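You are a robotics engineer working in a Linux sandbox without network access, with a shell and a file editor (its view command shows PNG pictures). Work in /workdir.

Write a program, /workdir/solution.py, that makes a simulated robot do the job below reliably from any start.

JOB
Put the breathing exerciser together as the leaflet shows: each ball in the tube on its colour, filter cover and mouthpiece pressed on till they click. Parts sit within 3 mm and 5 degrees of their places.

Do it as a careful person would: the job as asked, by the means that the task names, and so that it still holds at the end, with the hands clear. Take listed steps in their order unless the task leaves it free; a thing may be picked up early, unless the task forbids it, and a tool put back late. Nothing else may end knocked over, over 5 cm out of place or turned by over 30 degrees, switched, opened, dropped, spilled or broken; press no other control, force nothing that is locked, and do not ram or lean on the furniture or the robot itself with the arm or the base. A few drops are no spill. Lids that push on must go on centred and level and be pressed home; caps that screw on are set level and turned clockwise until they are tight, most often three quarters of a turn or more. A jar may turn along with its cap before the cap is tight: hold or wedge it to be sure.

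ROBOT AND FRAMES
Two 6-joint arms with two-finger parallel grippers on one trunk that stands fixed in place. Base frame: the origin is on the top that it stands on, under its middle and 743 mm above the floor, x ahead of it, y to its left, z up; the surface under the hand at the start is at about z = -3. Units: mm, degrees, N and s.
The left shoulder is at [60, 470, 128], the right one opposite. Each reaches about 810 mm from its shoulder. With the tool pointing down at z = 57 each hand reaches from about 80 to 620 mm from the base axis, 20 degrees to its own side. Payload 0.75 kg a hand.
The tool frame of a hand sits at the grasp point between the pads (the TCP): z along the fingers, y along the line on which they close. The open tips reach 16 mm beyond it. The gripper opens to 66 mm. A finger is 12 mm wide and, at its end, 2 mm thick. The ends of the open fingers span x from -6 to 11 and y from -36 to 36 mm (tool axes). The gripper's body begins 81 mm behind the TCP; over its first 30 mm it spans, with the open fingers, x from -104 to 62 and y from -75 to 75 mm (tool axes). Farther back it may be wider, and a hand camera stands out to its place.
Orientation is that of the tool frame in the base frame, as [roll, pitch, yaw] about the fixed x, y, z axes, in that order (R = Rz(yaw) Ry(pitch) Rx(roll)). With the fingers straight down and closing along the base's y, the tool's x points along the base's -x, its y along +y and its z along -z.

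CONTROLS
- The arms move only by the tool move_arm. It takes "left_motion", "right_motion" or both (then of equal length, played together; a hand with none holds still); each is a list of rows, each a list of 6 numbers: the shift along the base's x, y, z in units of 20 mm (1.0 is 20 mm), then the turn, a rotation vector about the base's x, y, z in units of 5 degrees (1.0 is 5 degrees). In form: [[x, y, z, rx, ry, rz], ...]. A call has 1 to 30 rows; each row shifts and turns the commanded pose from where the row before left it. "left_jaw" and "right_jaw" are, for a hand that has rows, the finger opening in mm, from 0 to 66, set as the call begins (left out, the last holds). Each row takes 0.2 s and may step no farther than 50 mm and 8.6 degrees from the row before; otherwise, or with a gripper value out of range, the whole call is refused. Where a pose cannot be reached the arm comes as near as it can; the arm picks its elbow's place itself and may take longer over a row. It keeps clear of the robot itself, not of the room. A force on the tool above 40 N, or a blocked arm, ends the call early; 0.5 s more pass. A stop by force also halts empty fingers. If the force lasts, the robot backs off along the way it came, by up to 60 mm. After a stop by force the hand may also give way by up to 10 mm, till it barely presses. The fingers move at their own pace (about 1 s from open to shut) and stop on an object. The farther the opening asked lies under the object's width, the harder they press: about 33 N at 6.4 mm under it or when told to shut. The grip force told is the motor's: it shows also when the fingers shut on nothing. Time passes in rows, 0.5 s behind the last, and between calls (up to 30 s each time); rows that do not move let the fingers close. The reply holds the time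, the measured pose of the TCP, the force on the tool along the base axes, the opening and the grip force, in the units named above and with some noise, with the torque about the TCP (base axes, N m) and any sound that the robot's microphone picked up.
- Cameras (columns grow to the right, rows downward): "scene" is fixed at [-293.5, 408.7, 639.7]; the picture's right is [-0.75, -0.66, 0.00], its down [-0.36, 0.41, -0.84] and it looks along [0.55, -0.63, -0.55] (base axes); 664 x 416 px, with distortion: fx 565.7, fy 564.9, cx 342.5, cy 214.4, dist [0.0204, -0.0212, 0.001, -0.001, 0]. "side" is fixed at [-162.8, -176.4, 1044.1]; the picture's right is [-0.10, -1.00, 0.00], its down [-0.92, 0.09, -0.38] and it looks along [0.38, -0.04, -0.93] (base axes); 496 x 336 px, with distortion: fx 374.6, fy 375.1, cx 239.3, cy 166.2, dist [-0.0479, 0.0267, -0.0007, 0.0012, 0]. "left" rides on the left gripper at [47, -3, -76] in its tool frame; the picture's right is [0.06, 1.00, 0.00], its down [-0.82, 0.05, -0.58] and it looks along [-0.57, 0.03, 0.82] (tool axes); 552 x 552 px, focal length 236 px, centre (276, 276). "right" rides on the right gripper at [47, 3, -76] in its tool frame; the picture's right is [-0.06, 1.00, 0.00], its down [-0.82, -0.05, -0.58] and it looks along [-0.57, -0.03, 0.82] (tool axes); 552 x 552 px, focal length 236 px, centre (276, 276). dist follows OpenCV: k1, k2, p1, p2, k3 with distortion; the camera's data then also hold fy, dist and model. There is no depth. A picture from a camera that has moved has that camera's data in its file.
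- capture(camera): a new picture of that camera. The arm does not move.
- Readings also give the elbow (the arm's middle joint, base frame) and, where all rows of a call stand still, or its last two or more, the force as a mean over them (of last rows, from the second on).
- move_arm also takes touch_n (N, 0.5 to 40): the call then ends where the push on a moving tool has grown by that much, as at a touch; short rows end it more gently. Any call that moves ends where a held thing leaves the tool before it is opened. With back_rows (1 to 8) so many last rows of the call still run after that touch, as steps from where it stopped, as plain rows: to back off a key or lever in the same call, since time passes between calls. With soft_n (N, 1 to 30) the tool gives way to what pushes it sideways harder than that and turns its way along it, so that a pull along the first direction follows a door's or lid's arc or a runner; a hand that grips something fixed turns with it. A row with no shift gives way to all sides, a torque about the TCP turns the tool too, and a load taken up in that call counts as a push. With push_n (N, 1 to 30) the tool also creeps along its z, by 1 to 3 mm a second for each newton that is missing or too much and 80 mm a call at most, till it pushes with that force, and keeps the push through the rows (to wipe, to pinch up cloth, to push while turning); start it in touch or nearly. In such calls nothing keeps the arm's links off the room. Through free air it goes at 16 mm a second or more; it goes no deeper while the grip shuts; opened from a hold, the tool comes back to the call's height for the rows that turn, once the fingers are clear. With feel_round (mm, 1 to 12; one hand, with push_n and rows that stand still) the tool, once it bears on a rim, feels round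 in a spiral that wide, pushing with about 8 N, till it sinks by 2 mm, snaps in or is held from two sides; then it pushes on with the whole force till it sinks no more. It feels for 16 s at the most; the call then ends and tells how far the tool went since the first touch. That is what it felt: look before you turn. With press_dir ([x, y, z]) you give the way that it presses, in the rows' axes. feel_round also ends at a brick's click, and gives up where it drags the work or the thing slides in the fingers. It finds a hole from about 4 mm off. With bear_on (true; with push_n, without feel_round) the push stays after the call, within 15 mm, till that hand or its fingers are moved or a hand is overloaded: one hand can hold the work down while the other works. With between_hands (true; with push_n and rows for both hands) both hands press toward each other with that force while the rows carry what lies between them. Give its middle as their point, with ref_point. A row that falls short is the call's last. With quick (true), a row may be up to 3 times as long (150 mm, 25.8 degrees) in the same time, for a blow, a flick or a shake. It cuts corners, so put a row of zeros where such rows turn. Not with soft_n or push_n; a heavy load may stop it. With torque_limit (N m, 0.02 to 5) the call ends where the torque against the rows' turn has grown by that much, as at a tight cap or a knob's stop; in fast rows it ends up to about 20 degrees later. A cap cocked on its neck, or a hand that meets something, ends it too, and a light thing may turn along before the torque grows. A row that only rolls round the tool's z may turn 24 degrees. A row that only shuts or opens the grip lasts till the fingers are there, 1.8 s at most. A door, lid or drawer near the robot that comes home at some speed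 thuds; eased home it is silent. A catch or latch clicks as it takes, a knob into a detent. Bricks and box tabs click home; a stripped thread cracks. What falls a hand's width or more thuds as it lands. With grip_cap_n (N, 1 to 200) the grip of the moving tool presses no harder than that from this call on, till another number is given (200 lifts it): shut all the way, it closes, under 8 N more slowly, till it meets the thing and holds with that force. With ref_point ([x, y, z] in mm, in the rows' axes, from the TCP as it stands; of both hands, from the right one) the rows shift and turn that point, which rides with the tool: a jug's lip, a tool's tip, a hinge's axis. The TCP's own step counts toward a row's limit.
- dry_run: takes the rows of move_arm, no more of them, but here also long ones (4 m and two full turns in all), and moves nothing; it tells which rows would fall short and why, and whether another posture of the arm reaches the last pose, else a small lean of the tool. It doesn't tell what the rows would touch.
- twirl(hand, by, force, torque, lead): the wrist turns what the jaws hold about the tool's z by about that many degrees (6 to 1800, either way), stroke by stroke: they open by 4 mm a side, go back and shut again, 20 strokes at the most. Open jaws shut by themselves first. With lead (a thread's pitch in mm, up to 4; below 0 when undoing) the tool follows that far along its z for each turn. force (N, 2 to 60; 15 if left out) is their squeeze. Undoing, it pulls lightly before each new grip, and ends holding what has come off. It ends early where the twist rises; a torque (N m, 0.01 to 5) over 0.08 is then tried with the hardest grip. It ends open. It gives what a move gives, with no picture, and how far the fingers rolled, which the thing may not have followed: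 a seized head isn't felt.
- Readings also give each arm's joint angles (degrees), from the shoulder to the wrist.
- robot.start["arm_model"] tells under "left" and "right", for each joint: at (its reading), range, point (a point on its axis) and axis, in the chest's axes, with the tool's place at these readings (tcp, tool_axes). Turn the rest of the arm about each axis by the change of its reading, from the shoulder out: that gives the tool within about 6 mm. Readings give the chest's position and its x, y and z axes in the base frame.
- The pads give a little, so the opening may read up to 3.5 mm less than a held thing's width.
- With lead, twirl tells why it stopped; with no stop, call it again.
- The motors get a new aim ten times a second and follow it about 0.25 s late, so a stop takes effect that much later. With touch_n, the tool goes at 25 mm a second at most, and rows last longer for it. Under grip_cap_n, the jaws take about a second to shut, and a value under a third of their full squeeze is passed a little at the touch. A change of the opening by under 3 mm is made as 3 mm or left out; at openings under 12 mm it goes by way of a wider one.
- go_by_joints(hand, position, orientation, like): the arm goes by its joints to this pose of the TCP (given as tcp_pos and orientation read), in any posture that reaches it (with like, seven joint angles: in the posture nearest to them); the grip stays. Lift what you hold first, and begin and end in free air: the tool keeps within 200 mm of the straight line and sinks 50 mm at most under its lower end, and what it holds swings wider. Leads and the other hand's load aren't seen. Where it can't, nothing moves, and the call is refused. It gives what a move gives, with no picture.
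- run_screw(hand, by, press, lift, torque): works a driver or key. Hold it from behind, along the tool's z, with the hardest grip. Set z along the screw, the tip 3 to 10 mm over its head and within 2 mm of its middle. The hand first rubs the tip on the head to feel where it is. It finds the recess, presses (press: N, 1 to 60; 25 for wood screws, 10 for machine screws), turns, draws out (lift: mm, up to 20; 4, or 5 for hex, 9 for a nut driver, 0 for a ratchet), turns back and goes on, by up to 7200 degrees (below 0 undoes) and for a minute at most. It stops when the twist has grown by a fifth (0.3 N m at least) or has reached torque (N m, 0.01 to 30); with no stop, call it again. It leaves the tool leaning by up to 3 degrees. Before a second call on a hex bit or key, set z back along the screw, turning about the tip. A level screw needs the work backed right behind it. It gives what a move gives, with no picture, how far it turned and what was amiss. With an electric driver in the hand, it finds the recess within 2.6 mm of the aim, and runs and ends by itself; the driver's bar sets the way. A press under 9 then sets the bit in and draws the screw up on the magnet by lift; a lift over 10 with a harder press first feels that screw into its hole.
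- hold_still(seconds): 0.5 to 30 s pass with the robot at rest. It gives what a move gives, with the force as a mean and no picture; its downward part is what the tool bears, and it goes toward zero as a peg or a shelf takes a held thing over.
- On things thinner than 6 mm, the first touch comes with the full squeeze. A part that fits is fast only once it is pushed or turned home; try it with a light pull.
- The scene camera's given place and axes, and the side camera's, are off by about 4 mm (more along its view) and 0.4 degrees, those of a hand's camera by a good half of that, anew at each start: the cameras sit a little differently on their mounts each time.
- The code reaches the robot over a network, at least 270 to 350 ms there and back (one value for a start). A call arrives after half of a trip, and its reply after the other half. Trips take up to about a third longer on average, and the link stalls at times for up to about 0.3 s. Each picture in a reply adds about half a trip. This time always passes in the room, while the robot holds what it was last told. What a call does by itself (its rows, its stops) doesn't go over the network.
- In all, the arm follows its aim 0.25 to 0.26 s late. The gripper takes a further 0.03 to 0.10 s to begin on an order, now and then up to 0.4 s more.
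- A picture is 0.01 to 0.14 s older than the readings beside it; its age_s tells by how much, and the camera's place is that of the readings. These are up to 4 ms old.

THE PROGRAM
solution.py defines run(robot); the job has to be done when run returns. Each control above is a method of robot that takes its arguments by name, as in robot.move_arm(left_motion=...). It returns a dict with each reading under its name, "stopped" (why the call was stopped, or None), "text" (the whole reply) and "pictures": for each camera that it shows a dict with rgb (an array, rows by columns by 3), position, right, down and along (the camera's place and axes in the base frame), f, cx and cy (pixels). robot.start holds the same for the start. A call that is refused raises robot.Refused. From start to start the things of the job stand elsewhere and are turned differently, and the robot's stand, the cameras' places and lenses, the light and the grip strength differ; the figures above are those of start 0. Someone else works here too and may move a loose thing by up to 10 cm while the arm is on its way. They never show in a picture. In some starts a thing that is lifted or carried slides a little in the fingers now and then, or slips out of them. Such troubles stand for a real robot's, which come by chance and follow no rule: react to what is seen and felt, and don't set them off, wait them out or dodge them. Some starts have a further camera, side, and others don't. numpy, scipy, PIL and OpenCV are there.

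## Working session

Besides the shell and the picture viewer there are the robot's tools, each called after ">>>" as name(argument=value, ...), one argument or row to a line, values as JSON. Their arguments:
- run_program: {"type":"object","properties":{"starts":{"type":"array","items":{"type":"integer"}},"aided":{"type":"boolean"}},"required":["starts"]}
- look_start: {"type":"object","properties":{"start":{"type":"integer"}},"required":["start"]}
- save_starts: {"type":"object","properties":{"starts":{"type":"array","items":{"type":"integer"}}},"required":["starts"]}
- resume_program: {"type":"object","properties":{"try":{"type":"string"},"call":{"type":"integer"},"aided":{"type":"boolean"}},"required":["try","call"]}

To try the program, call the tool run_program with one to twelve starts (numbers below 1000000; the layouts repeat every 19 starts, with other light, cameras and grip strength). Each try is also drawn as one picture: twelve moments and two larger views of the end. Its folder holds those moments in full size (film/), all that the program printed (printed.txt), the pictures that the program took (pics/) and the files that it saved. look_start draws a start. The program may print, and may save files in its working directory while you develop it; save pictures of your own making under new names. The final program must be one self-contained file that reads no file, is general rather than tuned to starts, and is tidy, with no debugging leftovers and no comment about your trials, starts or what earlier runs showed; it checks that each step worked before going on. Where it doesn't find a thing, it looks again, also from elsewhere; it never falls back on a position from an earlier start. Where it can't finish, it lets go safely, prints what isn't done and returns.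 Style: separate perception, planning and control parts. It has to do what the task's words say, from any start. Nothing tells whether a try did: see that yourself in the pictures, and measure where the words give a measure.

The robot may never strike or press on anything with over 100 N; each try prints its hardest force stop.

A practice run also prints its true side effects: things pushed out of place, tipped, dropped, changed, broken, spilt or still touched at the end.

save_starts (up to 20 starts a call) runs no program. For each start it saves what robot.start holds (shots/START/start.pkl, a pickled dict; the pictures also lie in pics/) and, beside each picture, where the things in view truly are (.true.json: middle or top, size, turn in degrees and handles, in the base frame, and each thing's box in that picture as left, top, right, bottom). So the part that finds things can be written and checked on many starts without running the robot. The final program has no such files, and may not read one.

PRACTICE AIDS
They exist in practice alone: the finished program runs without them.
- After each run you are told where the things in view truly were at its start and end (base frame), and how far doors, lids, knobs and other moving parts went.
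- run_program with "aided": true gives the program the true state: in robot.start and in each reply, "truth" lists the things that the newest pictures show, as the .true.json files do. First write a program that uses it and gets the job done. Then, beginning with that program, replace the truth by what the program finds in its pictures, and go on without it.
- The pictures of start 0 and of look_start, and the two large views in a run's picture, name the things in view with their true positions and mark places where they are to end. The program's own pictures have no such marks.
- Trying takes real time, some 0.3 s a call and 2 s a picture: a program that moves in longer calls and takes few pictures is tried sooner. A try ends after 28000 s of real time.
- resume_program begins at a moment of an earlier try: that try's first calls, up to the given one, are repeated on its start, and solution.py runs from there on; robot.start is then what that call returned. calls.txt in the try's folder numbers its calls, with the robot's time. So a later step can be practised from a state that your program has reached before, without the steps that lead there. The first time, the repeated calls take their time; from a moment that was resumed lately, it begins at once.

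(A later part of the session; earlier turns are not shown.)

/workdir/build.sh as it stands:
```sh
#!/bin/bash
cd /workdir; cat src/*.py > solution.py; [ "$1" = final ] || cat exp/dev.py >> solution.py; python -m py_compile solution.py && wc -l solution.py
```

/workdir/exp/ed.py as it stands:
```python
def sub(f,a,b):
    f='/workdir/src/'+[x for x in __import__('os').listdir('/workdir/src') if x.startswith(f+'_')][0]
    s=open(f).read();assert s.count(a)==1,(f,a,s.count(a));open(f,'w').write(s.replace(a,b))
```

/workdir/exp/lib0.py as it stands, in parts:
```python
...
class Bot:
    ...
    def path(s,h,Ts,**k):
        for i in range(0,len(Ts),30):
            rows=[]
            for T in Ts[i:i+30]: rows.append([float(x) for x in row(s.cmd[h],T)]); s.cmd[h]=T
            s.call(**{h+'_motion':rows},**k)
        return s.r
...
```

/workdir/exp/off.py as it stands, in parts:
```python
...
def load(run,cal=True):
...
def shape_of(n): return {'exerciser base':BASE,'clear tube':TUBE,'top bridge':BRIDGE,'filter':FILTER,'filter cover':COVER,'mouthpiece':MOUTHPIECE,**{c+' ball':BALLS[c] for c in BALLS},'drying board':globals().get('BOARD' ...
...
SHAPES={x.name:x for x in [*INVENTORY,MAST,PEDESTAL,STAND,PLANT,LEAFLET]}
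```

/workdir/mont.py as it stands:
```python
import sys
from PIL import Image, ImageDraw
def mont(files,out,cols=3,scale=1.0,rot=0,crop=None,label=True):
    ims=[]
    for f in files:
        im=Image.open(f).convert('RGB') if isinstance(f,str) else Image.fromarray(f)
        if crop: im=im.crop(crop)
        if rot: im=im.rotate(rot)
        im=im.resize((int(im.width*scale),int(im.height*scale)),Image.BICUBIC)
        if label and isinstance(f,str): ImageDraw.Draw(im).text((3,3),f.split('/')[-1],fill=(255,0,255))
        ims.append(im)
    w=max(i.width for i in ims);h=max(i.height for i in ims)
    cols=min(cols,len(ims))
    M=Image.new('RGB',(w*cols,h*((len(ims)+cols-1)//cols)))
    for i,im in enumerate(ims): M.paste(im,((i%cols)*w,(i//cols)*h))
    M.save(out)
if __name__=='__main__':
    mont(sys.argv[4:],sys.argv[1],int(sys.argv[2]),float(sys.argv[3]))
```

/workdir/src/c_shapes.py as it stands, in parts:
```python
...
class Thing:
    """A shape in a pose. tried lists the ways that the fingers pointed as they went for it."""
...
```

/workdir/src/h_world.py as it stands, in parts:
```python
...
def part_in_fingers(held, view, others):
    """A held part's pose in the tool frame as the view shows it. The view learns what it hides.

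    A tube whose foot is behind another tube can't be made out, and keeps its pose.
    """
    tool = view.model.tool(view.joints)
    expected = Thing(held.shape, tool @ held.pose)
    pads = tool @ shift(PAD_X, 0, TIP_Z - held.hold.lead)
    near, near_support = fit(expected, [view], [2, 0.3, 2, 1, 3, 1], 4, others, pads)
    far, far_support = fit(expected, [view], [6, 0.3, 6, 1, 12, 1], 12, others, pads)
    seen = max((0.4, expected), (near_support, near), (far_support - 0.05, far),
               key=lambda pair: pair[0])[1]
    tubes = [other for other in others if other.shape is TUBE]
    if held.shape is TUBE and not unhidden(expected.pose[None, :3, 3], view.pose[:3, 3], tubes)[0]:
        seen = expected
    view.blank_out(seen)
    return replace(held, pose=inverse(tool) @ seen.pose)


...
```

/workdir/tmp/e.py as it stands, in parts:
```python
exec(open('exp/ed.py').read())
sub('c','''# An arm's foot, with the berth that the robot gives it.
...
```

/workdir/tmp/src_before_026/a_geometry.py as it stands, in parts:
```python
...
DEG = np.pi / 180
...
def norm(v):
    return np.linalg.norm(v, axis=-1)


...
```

```bash
cd /workdir && cat src/k_job.py
```

```text
# ======================================================================================
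# The job
# ======================================================================================

# Where the right hand looks round from, and mirrored the left: x, y, z, then in degrees the
# tool's yaw, its lean and the heading of that lean. A hand waits at the first while idle.
SURVEY = [(260, -470, 300, 0, 0, 0), (250, -400, 170, 100, 20, -20),
          (330, -540, 300, 70, 20, -90), (480, -470, 300, 130, 20, 10),
          (480, -330, 300, -40, 20, 90), (440, -170, 300, 20, 25, 30),
          (320, -280, 400, 60, 35, 50), (330, -150, 300, 120, 30, -10),
          (220, -170, 300, -10, 20, 130), (240, -60, 170, 20, 15, 100),
          (220, -230, 180, 70, 0, 0)]
# Where a part is aimed, from its seat as seen, in one try after another.
AIM_OFFSETS = np.array([(0, 0), (0, 0), (1, 0), (-0.5, 0.9), (-0.5, -0.9), (-1.3, 0), (0.6, 1.1),
                        (0.6, -1.1), (2, 0), (-1, 1.7), (-1, -1.7)])
# How far the hands are twisted from their survey poses, in one search after another.
SEARCH_TWISTS = DEG * np.array([20, -20, 0, 30, -30, 10, -10, 0])
# How many moves, the failed ones included, are spent on the job at most.
PATIENCE = 45


def survey_poses(hand):
    side = 1 if hand == "right" else -1
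    x, y, z, yaw, lean, heading = (np.array(SURVEY) * [1, side, 1, side * DEG, DEG, side * DEG]).T
    return (shift(x, y, z) @ turn(Z, heading) @ turn(Y, -lean) @ turn(Z, yaw - heading)
            @ turn(Y, np.pi))


class Job:
    def __init__(self, robot):
        self.arms = {hand: Arm(robot, hand) for hand in HANDS}
        self.models = {hand: arm.model for hand, arm in self.arms.items()}
        self.working, self.transfer = self.arms["left"], None
        # Seats that a part was lowered on, pressed on, that clicked, and that looked empty at last.
        self.attempted, self.pressed, self.clicked, self.doubted = [], [], [], []
        self.searches = 0
        self.world = World()

    # ---- Looking

    def survey(self):
        """Looks over the table with both hands, calibrates them and finds everything."""
        tours = {hand: self.models[hand].joints(survey_poses(hand)) for hand in HANDS}
        for hand, arm in self.arms.items():
            drawn_in = np.r_[arm.joints[0], tours[hand][0, 1:]]
            arm.swing_through(drawn_in, tours[hand][0])
        views = []
        for hand in HANDS[::-1]:
            arm = self.arms[hand]
            for joints in np.roll(tours[hand], -1, 0):
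                with suppress(Setback):
                    arm.swing_through(joints)
                views.append(arm.look())
            locate_mount(views[-len(SURVEY):])
        self.understand(views)

    def understand(self, views):
        self.world.find_fixtures(views, Calibration(views, self.models).solve())
        self.world.find_missing(views, slack=5, askew=False)
        move = self.world.level()
        for model in self.models.values():
            model.move_by(move)
        for view in views:
            view.locate()
        self.world.refresh(views)

    def look(self, arm):
        """Takes a view, and finds from it how a held part sits in the fingers."""
        view = arm.look()
        self.world.carried = arm.held and arm.held.shape
        if arm.held:
            arm.held = part_in_fingers(arm.held, view, self.world.things())
        return view

    def look_from(self, arm, tools):
        """Views from those of the tool poses that the arm can get to."""
        views = []
        for tool in tools:
            with suppress(NoWay):
                self.travel(arm, tool)
                views.append(self.look(arm))
        return views

    def look_round(self, place):
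        """Views of a place from several sides."""
        arm = self.working
        if not arm.held:
            arm = self.take_turn(min(HANDS, key=lambda hand: norm(SHOULDER[hand] - place)
                                     - 150 * (hand == arm.hand)))
        return self.look_from(arm, lookouts(arm.model, place, hand_spheres(arm.gap, arm.held),
                                            self.world.things()))

    def look_everywhere(self, twist):
        return [view for hand in HANDS for view in
                self.look_from(self.take_turn(hand), survey_poses(hand) @ turn(Z, twist))]

    def locate(self, thing, views, reach):
        if not self.world.track(thing, views, reach):
            raise Setback(f"the {thing.shape.name} isn't where it was")

    def unseen(self, seats):
        """Those of the seats in which a look from several sides doesn't show the part."""
        views = self.look_round(self.world.base.middle)
        self.world.refresh(views)
        if not self.world.of_shape(BASE):
            raise Setback("the base isn't where it was")
        return [seat for seat in seats if not self.world.sits_home(seat, views)]

    def check_tubes(self):
        """Makes sure that the bridge hasn't drawn a tube out, as it was lifted off them."""
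        places = [seat.place for seat in self.unseen(STEPS[0])]
        self.world.seated = [seat for seat in self.world.seated if seat.place not in places]
        if places:
            raise Setback("a tube has left its seat")

    def ball_shows(self, seat):
        """Whether a look down its tube shows a ball; None if neither hand can look there."""
        ball = self.world.in_seat(seat)
        for arm in sorted(self.arms.values(), key=lambda arm: arm is not self.working):
            tool = bore_lookout(arm.model, arm.tool, arm.gap, ball, self.world.things())
            if tool is not None:
                for view in self.look_from(self.take_turn(arm.hand), [tool]):
                    return shows_ball(ball, view)
        return None

    # ---- Moving

    def travel(self, arm, tool):
        goal = arm.model.joints(tool)
        plan = joint_margin(goal) > -9 * DEG and plan_path(
            arm.model, arm.joints, goal, hand_spheres(arm.gap, arm.held), self.world.things())
        if not plan:
            raise NoWay("there is no free way")
        path, rooms = plan
        arm.follow(path, np.clip(1.1 * ndimage.minimum_filter1d(rooms, 7), 12, 40))

    def park(self, arm):
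        waiting = survey_poses(arm.hand)[0]
        if norm(arm.tool[:3, 3] - waiting[:3, 3]) > 60:
            self.travel(arm, waiting)

    def take_turn(self, hand):
        """The arm of that hand, once the other one is out of its way."""
        if self.working is not self.arms[hand]:
            self.park(self.working)
            self.working = self.arms[hand]
        return self.working

    # ---- Handling parts

    def grip(self, arm, transfer):
        part, hold = transfer.part, transfer.held.hold
        part.tried += (transfer.pick[:3, Z],)
        self.travel(arm, transfer.pick @ shift(z=-STAND_OFF))
        arm.set_gap(hold.opening)
        self.locate(part, [self.look(arm)], 10)
        arm.go_straight(aligned(transfer.pick, transfer.held, part) @ shift(z=-32))
        self.locate(part, [self.look(arm)], 4)
        grasp = off_ground(aligned(transfer.pick, transfer.held, part), hold.opening,
                           ground_under(part, self.world.things(but=part)))
        arm.home_in(grasp, (PAD_X, 0, TIP_Z), grasp[:3, Z], 1.0)
        arm.set_gap(hold.width - 9)
        arm.held, arm.clicked = transfer.held, False
        if not arm.grips:
            self.let_go(arm, hold)
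            raise Setback(f"the fingers missed the {part.shape.name}")
        self.world.loose.remove(part)

    def lift(self, arm):
        arm.go_straight(shift(z=LIFT) @ arm.tool, pace=8)
        self.look(arm)

    def let_go(self, arm, hold):
        arm.held = None
        arm.set_gap(np.clip(arm.gap + 8, hold.opening, 66))
        try:
            arm.go_straight(arm.tool @ shift(z=-STAND_OFF), pace=10)
        except NoWay:
            arm.go_straight(shift(z=STAND_OFF) @ arm.tool, pace=10)

    def set_down(self, arm, transfer):
        def above(height):
            return shift(z=height) @ aligned(transfer.place, arm.held, transfer.target)

        self.travel(arm, above(LIFT))
        self.look(arm)
        arm.home_in(above(2), arm.held.middle, -UP, 1.5)
        arm.sink(above(0), arm.held.middle, 5)
        arm.ease()
        self.world.loose.append(transfer.target)
        self.let_go(arm, arm.held.hold)

    def line_up(self, arm, tool, seat, offset):
        """Brings the held part to just above the mouth of its seat.

        Returns how far beside the seat it is aimed, or None if the base is no longer there.
        """
        def above(height):
            return shift(*offset, height + seat.depth) @ aligned(
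                tool, arm.held, self.world.in_seat(seat, seat.drop))

        tools = base_lookouts(arm.model, arm.gap, arm.held, above(HOVER), self.world)
        if not self.world.track(self.world.base, self.look_from(arm, tools), 6):
            return None
        if norm(arm.tool[:3, 3] - above(HOVER)[:3, 3]) > 12:
            self.travel(arm, above(HOVER))
        arm.go_straight(above(HOVER / 2), pace=8)
        view = self.look(arm)
        if seat.shape is MOUTHPIECE:
            offset = offset + self.world.spigot_offset(seat, view)
        arm.home_in(above(1.5), arm.held.pose[:3, 3], -UP, 1.5 if seat.drop else 0.6)
        return offset

    def insert(self, arm, seat, offset):
        """Lowers the held part into its seat, or lifts it again if it doesn't go in.

        A part that gets pressed home afterwards need only have entered.
        """
        home = self.world.in_seat(seat)
        self.attempted.append(seat)
        arm.sink(shift(*offset) @ aligned(arm.tool, arm.held, home), arm.held.pose[:3, 3], 7.5)
        for _ in range(5):
            if 2.5 < arm.height_over(home) < seat.depth - 3 and norm(arm.force) < 18:
                arm.press(home.middle, 3)
        deepest = arm.height_over(home)
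        arm.ease()
        risen = max(arm.height_over(home) - deepest, 0)
        self.look(arm)
        short = arm.height_over(home)
        if arm.clicked or short - risen < (8 if seat.ledge else 6 if seat.shape is BRIDGE else 3):
            return True
        arm.go_straight(shift(z=seat.depth + HOVER - short) @ arm.tool, pace=4)
        return False

    def click_on(self, arm, seat):
        """Presses the held part till it clicks. If the fingers slide, they go on to its ledge."""
        home, arm.held = self.world.in_seat(seat), None
        over_ledge = self.world.in_seat(seat, seat.ledge + 9).pose[:3, 3]
        self.pressed.append(seat)
        with suppress(Setback):
            arm.press_until_click(home.middle, 6)
            if not arm.clicked:
                arm.set_gap(HOLDS[seat.shape].opening)
                arm.go_straight(tips_at(arm.tool, over_ledge), pace=4)
                arm.set_gap(0)
                arm.press_until_click(home.middle, 14)
        if arm.clicked:
            self.clicked.append(seat)

    def tamp(self, arm, bridge):
        """Presses the bridge down over both outer tubes, with the shut fingertips."""
        start = arm.tool
        arm.set_gap(0)
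        for spot in apply(bridge.pose, grid((-45, 45), [0], [BRIDGE.height])):
            tool = tamping_pose(arm.model, start, spot, self.world.things())
            if tool is not None:
                self.travel(arm, shift(z=HOVER) @ tool)
                arm.go_straight(shift(z=HOVER / 2) @ tool, pace=4)
                arm.sink(tool, (PAD_X, 0, TIP_Z), 9)
                arm.ease()
                arm.go_straight(shift(z=HOVER) @ tool, pace=6)
        self.travel(arm, start)
        arm.set_gap(66)

    def install(self, arm, transfer, seat):
        for offset in AIM_OFFSETS:
            if seat.shape is BRIDGE and seat in self.attempted:
                self.check_tubes()
            aim = self.line_up(arm, transfer.place, seat, offset)
            if aim is None:
                transfer = self.follow_base(arm, transfer, seat)
            elif seat.drop or self.insert(arm, seat, aim):
                break
        else:
            raise Setback(f"the {seat.name} doesn't go home")

    def fasten(self, arm, seat):
        """Leaves the held part in its seat, pressed home."""
        self.world.seated.append(seat)
        with suppress(Setback):
            self.click_on(arm, seat) if seat.ledge else arm.ease()
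        self.let_go(arm, HOLDS[seat.shape])
        if seat.shape is BRIDGE:
            self.tamp(arm, self.world.in_seat(seat))
        self.confirm(arm, seat)

    def follow_base(self, arm, transfer, seat):
        """Finds the base anew, and the way to bring the held part to it."""
        self.world.refresh(self.look_round(self.world.base.middle))
        transfer = self.world.of_shape(BASE) and redirect(
            arm.model, transfer, [self.world.in_seat(seat, seat.drop)], seat.depth + HOVER,
            self.world.things())
        if not transfer:
            raise Setback("the base has gone out of this hand's reach")
        return transfer

    def confirm(self, arm, seat):
        """Checks by sight that a part that was let go sits in its seat.

        One that has to click gets three presses before its looks alone are trusted.
        """
        world = self.world
        if seat.drop:
            if self.ball_shows(seat) is False:
                world.seated.remove(seat)
                raise Setback(f"the {seat.name} isn't in its tube")
            return
        silent = seat.ledge and seat not in self.clicked and self.pressed.count(seat) < 3
        views = [self.look(arm)]
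        world.track(world.base, views, 4)
        if world.sits_home(seat, views) and not silent:
            return
        views = self.look_round(world.in_seat(seat).middle)
        world.track(world.base, views, 10)
        if silent or not (world.sits_home(seat, views) or seat in self.clicked):
            world.loose += filter(None, [world.seen_at(seat, views)])
            world.seated.remove(seat)
            raise Setback(f"the {seat.name} isn't home")

    def put_aside(self, arm, transfer):
        """Sets the held part down on free table, as it lay or upright."""
        part, things = transfer.part, self.world.things()
        places = resting_places(part.shape, free_spots(part.middle, things, 3),
                                part.shape.rests[:2] + [part.rest], things)
        places += [] if overlaps(part, things) else [part]
        aside = redirect(arm.model, transfer, places, LIFT, things)
        self.set_down(arm, aside or replace(transfer, target=part, place=transfer.pick))

    # ---- The course of the job

    def advance(self, seats):
        """Makes the easiest move toward filling one of the seats.

        A part that has eluded the fingers three times is sought afresh. One that is half on is
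        pressed where it is, since the base would come up with it.
        """
        transfer, seat = plan_move(self.models, self.world, seats)
        if transfer and len(transfer.part.tried) >= 3:
            self.world.loose.remove(transfer.part)
            transfer = None
        if not transfer:
            self.seek(seats)
            return
        arm, self.transfer = self.take_turn(transfer.hand), transfer
        self.grip(arm, transfer)
        if seat:
            if not self.world.is_half_on(transfer.part, seat):
                self.lift(arm)
                self.install(arm, transfer, seat)
            self.fasten(arm, seat)
        else:
            self.lift(arm)
            self.set_down(arm, transfer)
            if transfer.held.hold.tilt:
                self.world.loose.remove(transfer.target)
                self.recover()

    def seek(self, seats):
        """Looks for the missing parts: down the tubes for balls, or else all over the table.

        From the third search on, a faint likeness to them is followed up too.
        """
        world = self.world
        filled = [seat for seat in seats if seat.drop and world.of_shape(BASE)
                  and not world.of_shape(seat.shape) and self.ball_shows(seat)]
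        world.seated += filled
        if not filled:
            self.searches += 1
            world.refresh(self.look_everywhere(SEARCH_TWISTS[self.searches - 1]),
                          faint=[seat.shape for seat in seats if self.searches >= 3])

    def free_hand(self):
        """Sets down what the working hand holds, and lifts it clear."""
        arm = self.working
        for _ in range(3):
            with suppress(Setback):
                if arm.held:
                    self.put_aside(arm, self.transfer)
        with suppress(Setback):
            arm.held = None
            if arm.squeezes:
                arm.set_gap(min(arm.gap + 15, 66))
            self.travel(arm, shift(z=max(10, TUBE.height + 40 - arm.tool[Z, 3])) @ arm.tool)
            arm.set_gap(66)

    def recover(self):
        """Frees the working hand, and looks at what has become of the things there."""
        place = (self.working.tool @ shift(z=50))[:3, 3]
        self.free_hand()
        with suppress(Setback):
            self.world.refresh(self.look_round(place))

    def assemble(self):
        self.survey()
        for _ in range(PATIENCE):
            if self.searches == len(SEARCH_TWISTS):
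                return
            try:
                if not self.world.due_seats():
                    self.doubted = self.unseen([seat for seat in self.world.seated
                                                if seat.shape in (BRIDGE, COVER, MOUTHPIECE)])
                    return
                self.advance(self.world.due_seats())
            except Setback as setback:
                print(f"Looking again: {setback}.")
                self.recover()

    def shortfalls(self):
        for seat in itertools.chain(*STEPS):
            if seat not in self.world.seated:
                yield f"the {seat.name} isn't in its place"
            elif seat in self.doubted:
                yield f"the {seat.name} was put on, but doesn't show in its place"
            elif seat.ledge and seat not in self.clicked:
                yield f"the {seat.name} is pressed on, but no click was heard"

    def withdraw(self):
        if self.working.held or self.working.squeezes:
            self.free_hand()
        with suppress(Setback):
            self.park(self.working)


def run(robot):
    job = Job(robot)
    try:
        job.assemble()
    except Exception as trouble:
        print(f"Giving up: {trouble!r}.")
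    job.withdraw()
    shortfalls = "; ".join(job.shortfalls())
    print(f"Not done: {shortfalls}." if shortfalls else "The exerciser is put together.")
```

```bash
cd /workdir && ls exp runs | head -150; cat exp/dev.py; cat exp/off.py
```

```text
exp:
an1.py
ba0.py
ba1.py
ba2.py
chk.py
dev.py
drop.py
e1.py
e2.py
e3.py
e4.py
e5.py
e_dry.py
e_dry2.py
e_flip.py
ed.py
fit0.py
fit1.py
id1.py
id2.py
jt.py
lay.py
lib0.py
miss.py
mk_sp.py
noclick.py
off.py
ortho.py
rec.py
s.sh
sb.sh
shuffle.py
snaps.py
stat1.py
stat2.py
t_aud.py
t_ball.py
t_base.py
t_board.py
t_br.py
t_br2.py
t_cal.py
t_cal2.py
t_carve.py
t_col.py
t_cov.py
t_crowd.py
t_dim.py
t_dim2.py
t_dim3.py
t_dry.py
t_dry2.py
t_dry3.py
t_dry4.py
t_final.py
t_fing.py
t_fit.py
t_gb.py
t_jit.py
t_jit2.py
t_jit3.py
t_jit4.py
t_lead.py
t_leaf2.py
t_lo.py
t_moved.py
t_moved2.py
t_ped.py
t_ped2.py
t_ped3.py
t_plan.py
t_plate.py
t_rate.py
t_rate2.py
t_rate3.py
t_ref.py
t_sag.py
t_sag2.py
t_search.py
t_slid.py
t_sock.py
t_sp.py
t_sp2.py
t_sp3.py
t_sp4.py
t_stand.py
t_tip.py
t_tones.py
t_tones2.py
t_tube.py
t_world.py
t_x.py
v.py
variants.py
wrench.py

runs:
002_start0
003_start1
003_start10
003_start11
003_start13
003_start2
003_start8
004_start1
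005_start18
006_start18
007_start0
007_start1
007_start10
007_start11
007_start2
007_start3
007_start4
007_start5
007_start6
007_start7
007_start8
007_start9
008_start1
008_start4
009_start1
009_start2
010_start1
010_start2
011_start0
011_start1
012_start2
012_start3
012_start4
012_start5
012_start6
012_start7
013_start5
014_start10
014_start11
014_start12
014_start13
014_start14
014_start15
014_start8
014_start9
015_start12
015_start16
015_start17
015_start18
015_start2
015_start3
015_start5


# ---------------- dev only
import pickle as _pk, time as _time, traceback as _tb
np.set_printoptions(suppress=True,linewidth=220,precision=1)
_L=None;_R=None
def _log(*a): print(f'[{len(_R.log)-1:3d} {_R.t:5.0f}]',*a,file=_L,flush=True)
class Rec:
    def __init__(s,robot): s.robot=robot;s.start=robot.start;s.Refused=robot.Refused;s.log=[('start',{},robot.start)];s.t=0;s.notes=[]
    def __getattr__(s,n):
        def f(**k):
            r=getattr(s.robot,n)(**k);s.t=r.get('t',s.t)
            q=dict(r);q['pictures']={c:{**p,'rgb':cv2.imencode('.png',p['rgb'])[1]} for c,p in r.get('pictures',{}).items()};s.log.append((n,k,q))
            if n!='capture':
                x=[l for l in r['text'].splitlines() if not l.startswith(('left','right','chest','t:'))]
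                if r.get('stopped') or any(w in r['text'].lower() for w in('sound','heard','click','thud','micro')): _log('  TEXT',x)
            return r
        return f
def _wrap(owner,name,post):
    f=getattr(owner,name) if owner else globals()[name]
    def g(*a,**k):
        t=_time.process_time();n=len(_R.log)
        r=f(*a,**k);post(r,_time.process_time()-t,len(_R.log)-n,*a,**k);return r
    setattr(owner,name,g) if owner else globals().__setitem__(name,g)
_D6=np.array([1,1,1,DEG,DEG,DEG])
def _tilt(T): return round(float(np.arccos(np.clip(-T[2,2],-1,1))/DEG))
def _home(r,t,n,arm,goal,point,d,tol): _log('  home_in',n,step_between(goal@shift(*point),arm.tool@shift(*point))/_D6)
_wrap(Arm,'home_in',_home)
def _sink(r,t,n,arm,*a): _log('    sink/press',np.round(a[-1],1),(arm.tool@arm.held.pose)[:3,3] if arm.held else arm.tool[:3,3],'F',arm.force,'gap',arm.gap)
_wrap(Arm,'press',_sink)
_wrap(Arm,'set_gap',lambda r,t,n,arm,g,**k:_log('  gap',g,arm.gap,arm.reply[arm.hand+'_grasp_force']))
_wrap(Job,'travel',lambda r,t,n,j,arm,T,*a:_log('  travel',arm.hand,T[:3,3],'err',step_between(T,arm.tool)/_D6,f'{t:.1f}s'))
_wrap(World,'refresh',lambda r,t,n,w,*a,**k:_log('refresh',f'{t:.1f}s',*[f'{x.shape.name}{x.middle}t{180-_tilt(x.pose)}' for x in w.loose]))
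_wrap(Job,'insert',lambda r,t,n,j,arm,seat,o:_log('  PUSH',seat.name,r,f'short {arm.height_over(j.world.in_seat(seat)):.1f}',((arm.tool@arm.held.pose)[:2,3]-j.world.in_seat(seat).pose[:2,3]),n))
import sys as _sys
_inch0=Arm.inch
def _inch(arm,*a):
    r=_inch0(arm,*a)
    if _sys._getframe(1).f_code.co_name=='sink': _sink(0,0,0,arm,0)
    return r
Arm.inch=_inch
_wrap(World,'sits_home',lambda r,t,n,w,seat,v:_log('  HOME',seat.name,r))
_wrap(None,'shows_ball',lambda r,t,n,b,v:_log('  BALL',r,np.bincount(v.labels_at(b.middle+grid(np.linspace(-5,5,7),np.linspace(-5,5,7),[5])))))
_fit0=fit
def fit(thing,views,spread,reach,others=(),frame=None):
    r=_fit0(thing,views,spread,reach,others,frame)
    if len(views)<=2 and not (frame is not None and reach==12 and norm(r[0].pose[:3,3]-_R.notes[-1]['p1'][:3,3])<.5):
        _log('  fit',thing.shape.name,'held' if frame is not None else '',r[0].middle,'d',r[0].middle-thing.middle,step_between(thing.pose,r[0].pose)[3:]/DEG,f'{r[1]:.2f}')
        _R.notes.append(dict(shape=thing.shape.name,seated=[x.name for x in _R.job.world.seated],p0=thing.pose.copy(),p1=r[0].pose.copy(),views=[v.index for v in views],spread=spread,reach=reach,others=[(o.shape.name,o.pose.copy()) for o in others],frame=frame,sup=r[1]))
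    return r
def _look(r,t,n,arm): r.index=len(_R.log)-1
_wrap(Arm,'look',_look)
_pick0=Job.grip
def _pick(j,arm,tr):
    _log('PICK',tr.part.shape.name,tr.hand,f'cost {tr.cost:.1f}',tr.part.middle,'->',tr.target.middle,'tilt',_tilt(tr.pick),_tilt(tr.place),'held',tr.held.pose[:3,3]);return _pick0(j,arm,tr)
Job.grip=_pick
def _sb(s,*a): Exception.__init__(s,*a);_log('SETBACK',*a)
Setback.__init__=_sb
_init0=Job.__init__
def _init(j,robot): _R.job=j;_init0(j,robot)
Job.__init__=_init
_asm0=Job.assemble
def _asm(j):
    try: _asm0(j)
    except Exception: _log(_tb.format_exc());raise
Job.assemble=_asm
_run0=run
def run(robot):
    global _L,_R
    _L=open('dev.txt','w');_R=Rec(robot)
    try: _run0(_R)
    except Exception: print(_tb.format_exc()[-700:]);_log(_tb.format_exc())
    finally:
        _pk.dump(_R.log,open('log.pkl','wb'));_pk.dump(({h:m.errors for h,m in _R.job.models.items()},_R.notes),open('cal2.pkl','wb'));_log('END cpu',_time.process_time())
_wrap(World,'spigot_offset',lambda r,t,n,*a:_log('  SPIGOT',r))
_wrap(Job,'tamp',lambda r,t,n,*a:_log('  TAMPED',n))
def _seen(r,t,n,w,seat,v):
    if r is not None: _log('  SEEN',seat.name,step_between(w.in_seat(seat).pose,r.pose)/_D6)
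_wrap(World,'seen_at',_seen)
_wrap(Job,'unseen',lambda r,t,n,j,v:_log('  UNSEEN',[x.name for x in r],f'{t:.1f}s'))
import os; os.environ.setdefault('OMP_NUM_THREADS','1')
import pickle,sys,time,glob
sys.path.insert(0,'/workdir')
from mont import mont
for _f in sorted(glob.glob('/workdir/src/*.py')): exec(compile(open(_f).read(),_f,'exec'))
np.set_printoptions(suppress=True,linewidth=200,precision=2)
D6=np.array([1,1,1,DEG,DEG,DEG])
def load(run,cal=True):
    L=pickle.load(open(f'/workdir/runs/{run}/log.pkl','rb'));s=L[0][2]
    models={h:ArmModel(h,inverse(tool_reading(s,h))@picture_pose(s['pictures'][h])) for h in HANDS}
    f=f'/workdir/runs/{run}/cal2.pkl';pts=None
    if cal and os.path.exists(f):
        E,pts=pickle.load(open(f,'rb'))
        for h in HANDS: models[h].errors=E[h]
    views=[];last=s;tr={}
    for i,(n,k,r) in enumerate(L):
        if len(views)<=22:
            for t in r.get('truth') or []: tr[t['name'],tuple(np.round(np.array(t['centre'])/(1 if 'tube' in t['name'] else 1e4)))]=t
        if n=='capture' and k['camera'] in HANDS:
            h=k['camera'];P=r['pictures'][h]
            if P['rgb'].ndim<3: P['rgb']=cv2.imdecode(P['rgb'],1)
            v=View(r['pictures'][h],models[h],last[h+'_finger_gap']);v.index=i;v.truth=r.get('truth');views.append(v)
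        elif n!='capture': last=r
    return views,models,list(tr.values()),pts
def loadold(run,calrun=None):
    L=pickle.load(open(f'/workdir/runs/{run}/log.pkl','rb'));models={}
    for h,(M,e) in pickle.load(open(f'/workdir/runs/{calrun or run}/cal.pkl','rb')).items(): models[h]=ArmModel(h,M);models[h].errors=e
    views=[View(e['pic'],models[e['cam']],e['r'][e['cam']+'_finger_gap']) for e in L if e['kind']=='pic' and e['cam'] in HANDS]
    return views,models,L[0]['r']['truth']
PAL=np.array([(60,0,0),(200,170,120),(0,230,230),(255,255,255),(0,0,0),(0,60,255),(170,0,220),(255,0,0),(255,240,0),(0,170,0),(150,70,30)],np.uint8)
def shape_of(n): return {'exerciser base':BASE,'clear tube':TUBE,'top bridge':BRIDGE,'filter':FILTER,'filter cover':COVER,'mouthpiece':MOUTHPIECE,**{c+' ball':BALLS[c] for c in BALLS},'drying board':globals().get('BOARD')}.get(n)
def true_thing(t):
    sh=shape_of(t['name'])
    if sh is None: return None
    tilt=0 if 'ball' in t['name'] else t['tilt']
    return Thing(sh,shift(*t['centre'])@turn(Z,t['yaw']*DEG)@turn(Y,tilt*DEG)@shift(z=-sh.height/2))
def overlay(thing,view,others=(),size=480,pad=1.25,g=0.8,at=None,r=None):
    p,_,lab=visible_edges(thing,view,others)
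    if len(p)<3: return np.zeros((size,size,3),np.uint8)
    px=view.project(p);c=(px.max(0)+px.min(0))/2 if at is None else view.project(at[None])[0];r=r or max(np.ptp(px,axis=0).max()/2*pad,12);k=size/2/r
    im=cv2.warpAffine((255*(view.rgb/255.)**g).astype(np.uint8),np.array([[k,0,size/2-k*c[0]],[0,k,size/2-k*c[1]]]),(size,size),flags=cv2.INTER_CUBIC)
    ok=sample(view.clear,px[None])[0]
    for q,l,o in zip((px-c)*k+size/2,lab,ok):
        if abs(q).max()<1e4: cv2.circle(im,tuple((q*8).astype(int)),8,((255,0,255) if l else (0,255,0)) if o else (255,0,0),-1,cv2.LINE_AA,3)
    return im
SHAPES={x.name:x for x in [*INVENTORY,MAST,PEDESTAL,STAND,PLANT,LEAFLET]}
```

```bash
cd /workdir && ls runs | sed 's/_.*//' | uniq -c | tail -14; cat > exp/t_far.py <<'E'
from off import *
import re
rows=[]
for d in sorted(glob.glob('/workdir/runs/02[2-9]_*'))+sorted(glob.glob('/workdir/runs/030_*')):
    run=os.path.basename(d)
    if not os.path.exists(d+'/cal2.pkl') or os.path.getsize(d+'/log.pkl')>400e6: continue
    E,notes=pickle.load(open(d+'/cal2.pkl','rb'))
    cases=[]
    for a,b in zip(notes,notes[1:]):
        if b['frame'] is not None and b['reach']==12 and a['reach']==4 and a['views']==b['views'] and b['shape'] in SHAPES:
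            sh=SHAPES[b['shape']]
            if b['sup']-0.02>max(a['sup'],.4) and norm(Thing(sh,a['p1']).middle-Thing(sh,b['p1']).middle)>2.5: cases.append((a,b,sh))
    if not cases: continue
    L=pickle.load(open(d+'/log.pkl','rb'))
    for a,b,sh in cases:
        tr=[t for t in (L[b['views'][0]][2].get('truth') or []) if shape_of(t['name']) is sh]
        m=[Thing(sh,p).middle for p in (a['p0'],a['p1'],b['p1'])]
        if tr:
            t=min(tr,key=lambda t:norm(t['centre']-m[0]));c=np.array(t['centre'])+[0,0,3]
            print(run,b['views'][0],sh.name,f"near {a['sup']:.2f} far {b['sup']:.2f} d{b['sup']-a['sup']:.2f}",'err exp/near/far',*[np.round(x-c) for x in m],'tilt true',t.get('tilt'),[round(np.arccos(p[2,2])/DEG) for p in (a['p0'],a['p1'],b['p1'])],flush=True)
        else: print(run,b['views'][0],sh.name,f"near {a['sup']:.2f} far {b['sup']:.2f}",'no truth',np.round(m[2]-m[1]))
E
cd exp && timeout 550 python t_far.py
```

```text
      1 013
      8 014
      8 015
      4 016
      8 017
     12 018
     12 019
     10 020
     10 025
      6 026
      8 027
      1 028
     12 029
     10 030
025_start22 187 tube near 0.53 far 0.74 d0.21 err exp/near/far [1. 3. 6.] [0. 3. 3.] [-2.  4.  0.] tilt true 99 [89, 86, 82]
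025_start22 189 tube near 0.66 far 0.70 d0.04 err exp/near/far [-1.  5.  1.] [-2.  5. -0.] [-1. 20. -9.] tilt true 90 [90, 88, 96]
025_start25 141 tube near 0.76 far 0.83 d0.06 err exp/near/far [ 1. -1.  3.] [ 1. -0.  3.] [ -8. -15.   3.] tilt true 1 [0, 1, 1]
025_start26 324 green ball near 0.88 far 0.94 d0.06 err exp/near/far [ 1.  1. -2.] [ 1.  1. -3.] [-0.  1. -0.] tilt true 86 [29, 29, 30]
025_start35 83 tube near 0.75 far 0.80 d0.05 err exp/near/far [-2.  3. -1.] [-3.  4. -0.] [-3.  4.  5.] tilt true 0 [1, 1, 1]
025_start35 212 tube near 0.59 far 0.67 d0.08 err exp/near/far [ 1.  3. -1.] [ 1.  3. -2.] [ 1.  3. -5.] tilt true 0 [0, 0, 4]
025_start35 711 mouthpiece near 0.60 far 0.63 d0.03 err exp/near/far [ 2.  1. -2.] [ 2.  1. -1.] [ 2.  1. -5.] tilt true 0 [1, 1, 1]
025_start3800 561 mouthpiece near 0.59 far 0.99 d0.40 err exp/near/far [7. 1. 0.] [7. 0. 1.] [10.  1.  4.] tilt true 6 [1, 2, 6]
025_start3800 620 mouthpiece near 0.57 far 0.74 d0.18 err exp/near/far [6. 4. 4.] [6. 4. 3.] [9. 2. 5.] tilt true 17 [1, 2, 17]
025_start44 432 tube near 0.60 far 0.65 d0.04 err exp/near/far [ 1. -1.  4.] [ 1. -2.  4.] [-2. -9.  2.] tilt true 3 [1, 1, 9]
026_start1916 59 tube near 0.64 far 0.69 d0.05 err exp/near/far [ 1.  2. -0.] [ 1.  1. -1.] [ 2.  0. -4.] tilt true 1 [0, 1, 1]
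026_start1916 163 tube near 0.83 far 0.86 d0.03 err exp/near/far [-3.  3.  8.] [-4.  4.  6.] [-3.  4.  1.] tilt true 180 [0, 1, 0]
026_start1916 346 filter near 0.90 far 0.96 d0.06 err exp/near/far [1. 1. 1.] [-0.  1.  2.] [-2.  0.  5.] tilt true 1 [0, 1, 4]
026_start1916 461 mouthpiece near 0.62 far 0.67 d0.05 err exp/near/far [1. 1. 1.] [1. 1. 2.] [ 1.  1. -1.] tilt true 0 [0, 1, 2]
026_start35 125 tube near 0.64 far 0.71 d0.08 err exp/near/far [1. 3. 3.] [-0.  5.  1.] [ 1.  3. -1.] tilt true 0 [1, 2, 0]
026_start80 333 filter near 0.87 far 0.91 d0.04 err exp/near/far [6. 0. 7.] [ 5. -1.  5.] [ 3. -6. 12.] tilt true 2 [0, 1, 26]
026_start82 110 tube near 0.74 far 0.78 d0.04 err exp/near/far [ 1. -1.  5.] [ 1. -1.  5.] [ 3. -2.  4.] tilt true 1 [1, 1, 2]
026_start82 411 filter near 0.70 far 0.75 d0.05 err exp/near/far [2. 1. 5.] [ 2. -0.  4.] [2. 4. 7.] tilt true 1 [1, 1, 4]
027_start5705 194 tube near 0.87 far 0.90 d0.03 err exp/near/far [-5.  0.  0.] [-5. -0. -0.] [-6.  0. -9.] tilt true 89 [90, 89, 93]
027_start5708 364 filter near 0.83 far 1.00 d0.17 err exp/near/far [ 3.  1. -3.] [ 3.  1. -3.] [2. 4. 5.] tilt true 1 [0, 0, 23]
027_start5708 367 filter near 0.77 far 0.83 d0.06 err exp/near/far [ 0. -1.  6.] [-0. -2.  6.] [ 0. -1.  3.] tilt true 17 [6, 2, 6]
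027_start5708 422 filter near 0.91 far 1.00 d0.09 err exp/near/far [ 2.  1. -3.] [ 2.  0. -4.] [1. 4. 5.] tilt true 0 [0, 4, 20]
027_start5708 425 filter near 0.77 far 0.84 d0.08 err exp/near/far [-0. -1.  6.] [-0. -1.  4.] [ 0. -1.  1.] tilt true 14 [6, 3, 6]
027_start5708 457 filter near 0.76 far 0.80 d0.04 err exp/near/far [ 2.  2. -1.] [ 2.  2. -1.] [ 3.  1. -3.] tilt true 6 [0, 1, 3]
027_start5709 401 filter near 0.79 far 0.89 d0.10 err exp/near/far [ 5. -1. -0.] [ 5. -1. -0.] [ 7. -1. -2.] tilt true 2 [1, 0, 4]
029_start7600 61 tube near 0.76 far 0.78 d0.02 err exp/near/far [ 7. -1.  8.] [ 7. -1.  5.] [8. 2. 4.] tilt true 1 [0, 1, 1]
029_start7603 59 tube near 0.71 far 0.75 d0.03 err exp/near/far [ 0.  6. -2.] [-1.  7. -2.] [ 1.  3. -3.] tilt true 1 [0, 2, 1]
029_start7606 149 tube near 0.77 far 0.83 d0.06 err exp/near/far [2. 1. 5.] [2. 1. 6.] [ -6. -14.   4.] tilt true 0 [0, 0, 0]
029_start7606 490 filter near 0.84 far 0.95 d0.12 err exp/near/far [1. 0. 5.] [1. 1. 5.] [ 3.  8. 16.] tilt true 2 [0, 1, 20]
029_start7606 493 filter near 0.73 far 0.83 d0.10 err exp/near/far [ 1.  4. 18.] [ 1.  4. 16.] [1. 2. 9.] tilt true 21 [0, 2, 11]
029_start7606 516 filter near 0.93 far 0.96 d0.04 err exp/near/far [2. 3. 7.] [2. 2. 7.] [ 3.  5. 14.] tilt true 0 [1, 1, 16]
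029_start7608 57 tube near 0.71 far 0.87 d0.16 err exp/near/far [ 3. -0. 16.] [ 2. -0. 12.] [ 3. -0.  7.] tilt true 0 [1, 1, 1]
029_start7610 58 tube near 0.80 far 0.83 d0.03 err exp/near/far [ 6. -0.  5.] [4. 1. 5.] [4. 1. 9.] tilt true 0 [0, 1, 1]
029_start7613 59 tube near 0.72 far 0.81 d0.09 err exp/near/far [ 2. -2.  3.] [ 3. -1.  5.] [3. 2. 4.] tilt true 0 [1, 1, 1]
029_start7613 156 tube near 0.80 far 0.84 d0.05 err exp/near/far [3. 1. 8.] [3. 1. 8.] [4. 1. 6.] tilt true 179 [0, 2, 2]
029_start7616 154 tube near 0.69 far 0.73 d0.04 err exp/near/far [1. 2. 2.] [1. 2. 2.] [ 2.  2. -1.] tilt true 180 [0, 0, 3]
030_start9501 128 tube near 0.79 far 0.85 d0.06 err exp/near/far [-8.  1. -2.] [-8.  1. -2.] [-5.  0. -3.] tilt true 0 [0, 1, 1]
030_start9501 205 tube near 0.72 far 0.78 d0.06 err exp/near/far [-1. -1. -4.] [-1. -1. -4.] [-1. -4. -4.] tilt true 0 [0, 0, 1]
030_start9501 238 tube near 0.78 far 0.84 d0.05 err exp/near/far [-4.  0. -4.] [-4.  0. -4.] [-10.  -9.  -2.] tilt true 1 [1, 1, 13]
030_start9502 95 tube near 0.71 far 0.79 d0.07 err exp/near/far [ 8. -2. -4.] [ 9. -2. -3.] [ 6. -0. -2.] tilt true 0 [1, 2, 1]
030_start9502 265 tube near 0.76 far 0.83 d0.07 err exp/near/far [ 8. -1. -3.] [ 8. -2. -3.] [ 9.  1. -5.] tilt true 1 [1, 0, 1]
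030_start9502 284 tube near 0.78 far 0.83 d0.05 err exp/near/far [ 8. -1. -4.] [ 8. -1. -4.] [ 9.  1. -5.] tilt true 0 [1, 1, 2]
030_start9502 301 tube near 0.77 far 0.79 d0.02 err exp/near/far [ 7. -2. -3.] [ 7. -2. -3.] [ 9.  0. -5.] tilt true 1 [0, 0, 2]
030_start9502 652 tube near 0.68 far 0.71 d0.03 err exp/near/far [ 9. -1. -5.] [ 9. -1. -5.] [10.  4. -6.] tilt true 1 [0, 1, 4]
030_start9502 672 tube near 0.73 far 0.78 d0.05 err exp/near/far [ 9.  1. -1.] [ 9.  1. -2.] [ 8. -2. -4.] tilt true 2 [0, 0, 1]
030_start9502 711 tube near 0.70 far 0.72 d0.02 err exp/near/far [ 9.  1. -5.] [ 9.  1. -5.] [ 9. -1. -4.] tilt true 2 [0, 0, 1]
030_start9502 713 tube near 0.68 far 0.81 d0.12 err exp/near/far [ 9.  1. -5.] [ 9.  1. -6.] [ 9. -2. -5.] tilt true 2 [0, 1, 2]
030_start9502 926 filter near 0.87 far 0.98 d0.10 err exp/near/far [ 8. -2. -4.] [ 8. -2. -5.] [ 6. -3.  2.] tilt true 1 [0, 1, 2]
030_start9502 974 filter near 0.90 far 0.99 d0.08 err exp/near/far [ 8. -2. -3.] [ 8. -2. -3.] [ 6. -3.  3.] tilt true 0 [0, 1, 2]
030_start9504 266 tube near 0.78 far 0.83 d0.05 err exp/near/far [ 7.  1. -1.] [ 6. -0. -0.] [ 4. -2.  1.] tilt true 2 [0, 2, 3]
030_start9507 455 filter near 0.73 far 0.80 d0.07 err exp/near/far [-0. -0.  0.] [-1.  1.  3.] [ 0. -1. -1.] tilt true 1 [2, 1, 3]
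030_start9512 258 tube near 0.75 far 0.79 d0.04 err exp/near/far [-3. -1.  1.] [-4. -0.  2.] [-0. -5. -1.] tilt true 1 [1, 1, 4]
```

```bash
cd /workdir && python - <<'E'
exec(open('exp/ed.py').read())
sub('h','''    seen = max((0.4, expected), (near_support, near), (far_support - 0.05, far),
''','''    doubt = max(0.05, 0.008 * norm(far.middle - expected.middle))
    seen = max((0.4, expected), (near_support, near), (far_support - doubt, far),
''')
E
./build.sh; awk 'length>100' src/*.py; df -h . | tail -1; du -sh runs
```

```text
2438 solution.py
/dev/vda        252G   21G   61G  25% /
18G	runs
```

```bash
cd /workdir && cat exp/shuffle.py; ./build.sh; cat exp/shuffle.py >> solution.py; echo "SNUG=0" >> solution.py
```

```text
_survey0=Job.survey
def _survey(j):
    _survey0(j);w=j.world;rng=np.random.default_rng(int(abs(_R.start['left_tcp_pos'][0]*1e3+_R.start['right_tcp_pos'][1]*10)))
    H=Hold(BASE,36,(21,),5,(-20,-10,0,10,20),offsets=(0,));H.__dict__['grasps']=shift(15,8)@H.grasps
    def carry(t):
        try:
            arm,j.transfer=j.take_turn(t.hand),t;j.grip(arm,t);j.lift(arm);j.set_down(arm,t)
        except Setback as e: print('shuffle:',e)
        j.recover()
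    for part in [w.loose[k] for k in rng.permutation(len(w.loose)) if w.loose[k].shape in HOLDS][:SNUG]:
        if part not in w.loose: continue
        O=w.things(but=part);stops=resting_places(part.shape,free_spots(part.middle+np.r_[rng.normal(size=2)*100,0],O,2),[part.rest],O,30)
        t=cheapest(plan_transfer(j.models,part,stops,LIFT,O,HOLDS[part.shape].snug))
        if t: _log('SNUG',part.shape.name);carry(t)
    O=w.things(but=w.base)
    for _ in range(3000):
        T=Thing(BASE,shift(rng.uniform(130,420),rng.uniform(-230,110))@turn(Z,rng.uniform(0,7)))
        if abs(T.pose[:3,0]@w.base.pose[:3,0])<0.9 and has_room(T,O,20) and not overlaps(T,O):
            t=plan_transfer(j.models,w.base,[T],LIFT,O,H)[0]
            if t: _log('SHUFFLE',T.middle);carry(t);break
    _log('SHUFFLED');print('shuffled')
Job.survey=_survey
2438 solution.py
```

>>> run_program(
  starts=[9514,9510,9502],
  aided=true,
)

```text
start 9514: the program ran to its end; ended at 682 s after 457 calls; force stops 0; side effects: none; picture: runs/031_start9514/film.png
truly, at the start (base frame, mm): exerciser base middle [177.0, -57.0, 7.0], turned -172.0 degrees; clear tube middle [370.0, -57.0, 44.0], turned 125.0 degrees; red ball middle [562.0, 198.0, 4.0], turned 2.0 degrees; clear tube middle [358.0, 338.0, 44.0], turned 107.0 degrees; yellow ball middle [224.0, 228.0, 4.0], turned -34.0 degrees; clear tube middle [424.0, 349.0, 44.0], turned 29.0 degrees; green ball middle [418.0, 5.0, 4.0], turned -57.0 degrees; top bridge middle [352.0, -371.0, 5.0], turned -8.0 degrees; filter middle [440.0, -80.0, 6.0], turned -152.0 degrees; filter cover middle [312.0, -215.0, 16.0], turned -7.0 degrees; mouthpiece middle [340.0, -501.0, 7.0], turned -3.0 degrees; drying board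 middle [423.0, 165.0, 5.0], turned -94.0 degrees; exerciser leaflet middle [609.0, -85.0, 127.0], turned -94.0 degrees
truly, at the end (base frame, mm): exerciser base middle [219.0, 68.0, 7.0], turned -131.0 degrees; clear tube middle [245.0, 85.0, 56.0], turned 128.0 degrees; red ball middle [276.0, 118.0, 16.0], turned -114.0 degrees; clear tube middle [276.0, 119.0, 56.0], turned 48.0 degrees; yellow ball middle [245.0, 84.0, 16.0], turned -138.0 degrees; clear tube middle [215.0, 51.0, 56.0], turned -31.0 degrees; green ball middle [214.0, 51.0, 16.0], turned -130.0 degrees; top bridge middle [245.0, 85.0, 107.0], turned 48.0 degrees; filter middle [173.0, 5.0, 18.0], turned -137.0 degrees; filter cover middle [173.0, 4.0, 29.0], turned -49.0 degrees; mouthpiece middle [173.0, 4.0, 60.0], turned -68.0 degrees
shuffled
The exerciser is put together.

start 9510: the program ran to its end; ended at 785 s after 498 calls; force stops 0; side effects: none; picture: runs/031_start9510/film.png
truly, at the start (base frame, mm): exerciser base middle [278.0, -96.0, 5.0], turned -88.0 degrees; clear tube middle [223.0, 205.0, 42.0], turned 114.0 degrees; red ball middle [276.0, 336.0, 2.0], turned 128.0 degrees; clear tube middle [463.0, 363.0, 42.0], turned 112.0 degrees; yellow ball middle [410.0, -14.0, 2.0], turned -44.0 degrees; clear tube middle [334.0, 27.0, 6.0], turned -177.0 degrees; green ball middle [482.0, 259.0, 2.0], turned -180.0 degrees; top bridge middle [223.0, -391.0, 3.0], turned -180.0 degrees; filter middle [471.0, -341.0, 4.0], turned 140.0 degrees; filter cover middle [376.0, -310.0, 14.0], turned -41.0 degrees; mouthpiece middle [454.0, -273.0, 5.0], turned 162.0 degrees; drying board middle [398.0, 188.0, 3.0], turned -88.0 degrees; exerciser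 leaflet middle [599.0, -68.0, 124.0], turned -89.0 degrees
truly, at the end (base frame, mm): exerciser base middle [180.0, -137.0, 5.0], turned -35.0 degrees; clear tube middle [124.0, -87.0, 54.0], turned 54.0 degrees; red ball middle [123.0, -86.0, 14.0], turned 78.0 degrees; clear tube middle [197.0, -138.0, 54.0], turned -64.0 degrees; yellow ball middle [161.0, -112.0, 14.0], turned 38.0 degrees; clear tube middle [160.0, -113.0, 54.0], turned 71.0 degrees; green ball middle [196.0, -138.0, 14.0], turned 114.0 degrees; top bridge middle [160.0, -112.0, 105.0], turned 145.0 degrees; filter middle [248.0, -174.0, 16.0], turned -157.0 degrees; filter cover middle [249.0, -175.0, 26.0], turned 10.0 degrees; mouthpiece middle [248.0, -175.0, 58.0], turned -37.0 degrees; pot of basil middle [589.0, 484.0, 117.0], turned -76.0 degrees; drying board middle [398.0, 188.0, 3.0], turned -88.0 degrees
shuffled
The exerciser is put together.

start 9502: the program ran to its end; ended at 1240 s after 860 calls; force stops 0; side effects: none; picture: runs/031_start9502/film.png
truly, at the start (base frame, mm): exerciser base middle [301.0, -96.0, 12.0], turned 13.0 degrees; clear tube middle [338.0, 198.0, 49.0], turned -110.0 degrees; red ball middle [360.0, 348.0, 9.0], turned 20.0 degrees; clear tube middle [237.0, 34.0, 49.0], turned -87.0 degrees; yellow ball middle [614.0, 270.0, 9.0], turned 97.0 degrees; clear tube middle [466.0, -1.0, 49.0], turned 154.0 degrees; green ball middle [360.0, 50.0, 9.0], turned -119.0 degrees; top bridge middle [310.0, -469.0, 10.0], turned -40.0 degrees; filter middle [526.0, -312.0, 11.0], turned -144.0 degrees; filter cover middle [380.0, -272.0, 21.0], turned 7.0 degrees; mouthpiece middle [593.0, -333.0, 13.0], turned 119.0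 degrees; drying board middle [450.0, 179.0, 10.0], turned -87.0 degrees; exerciser leaflet middle [667.0, -64.0, 132.0], turned -86.0 degrees
truly, at the end (base frame, mm): exerciser base middle [142.0, -216.0, 12.0], turned 83.0 degrees; clear tube middle [125.0, -290.0, 61.0], turned -139.0 degrees; red ball middle [124.0, -289.0, 21.0], turned 167.0 degrees; clear tube middle [135.0, -200.0, 61.0], turned -91.0 degrees; yellow ball middle [131.0, -246.0, 21.0], turned -16.0 degrees; clear tube middle [130.0, -245.0, 61.0], turned -171.0 degrees; green ball middle [136.0, -200.0, 21.0], turned -94.0 degrees; top bridge middle [130.0, -246.0, 112.0], turned 83.0 degrees; filter middle [142.0, -138.0, 23.0], turned 133.0 degrees; filter cover middle [142.0, -138.0, 34.0], turned -24.0 degrees; mouthpiece middle [142.0, -138.0, 65.0], turned 9.0 degrees
shuffled
Looking again: the filter doesn't go home.
The exerciser is put together.
```

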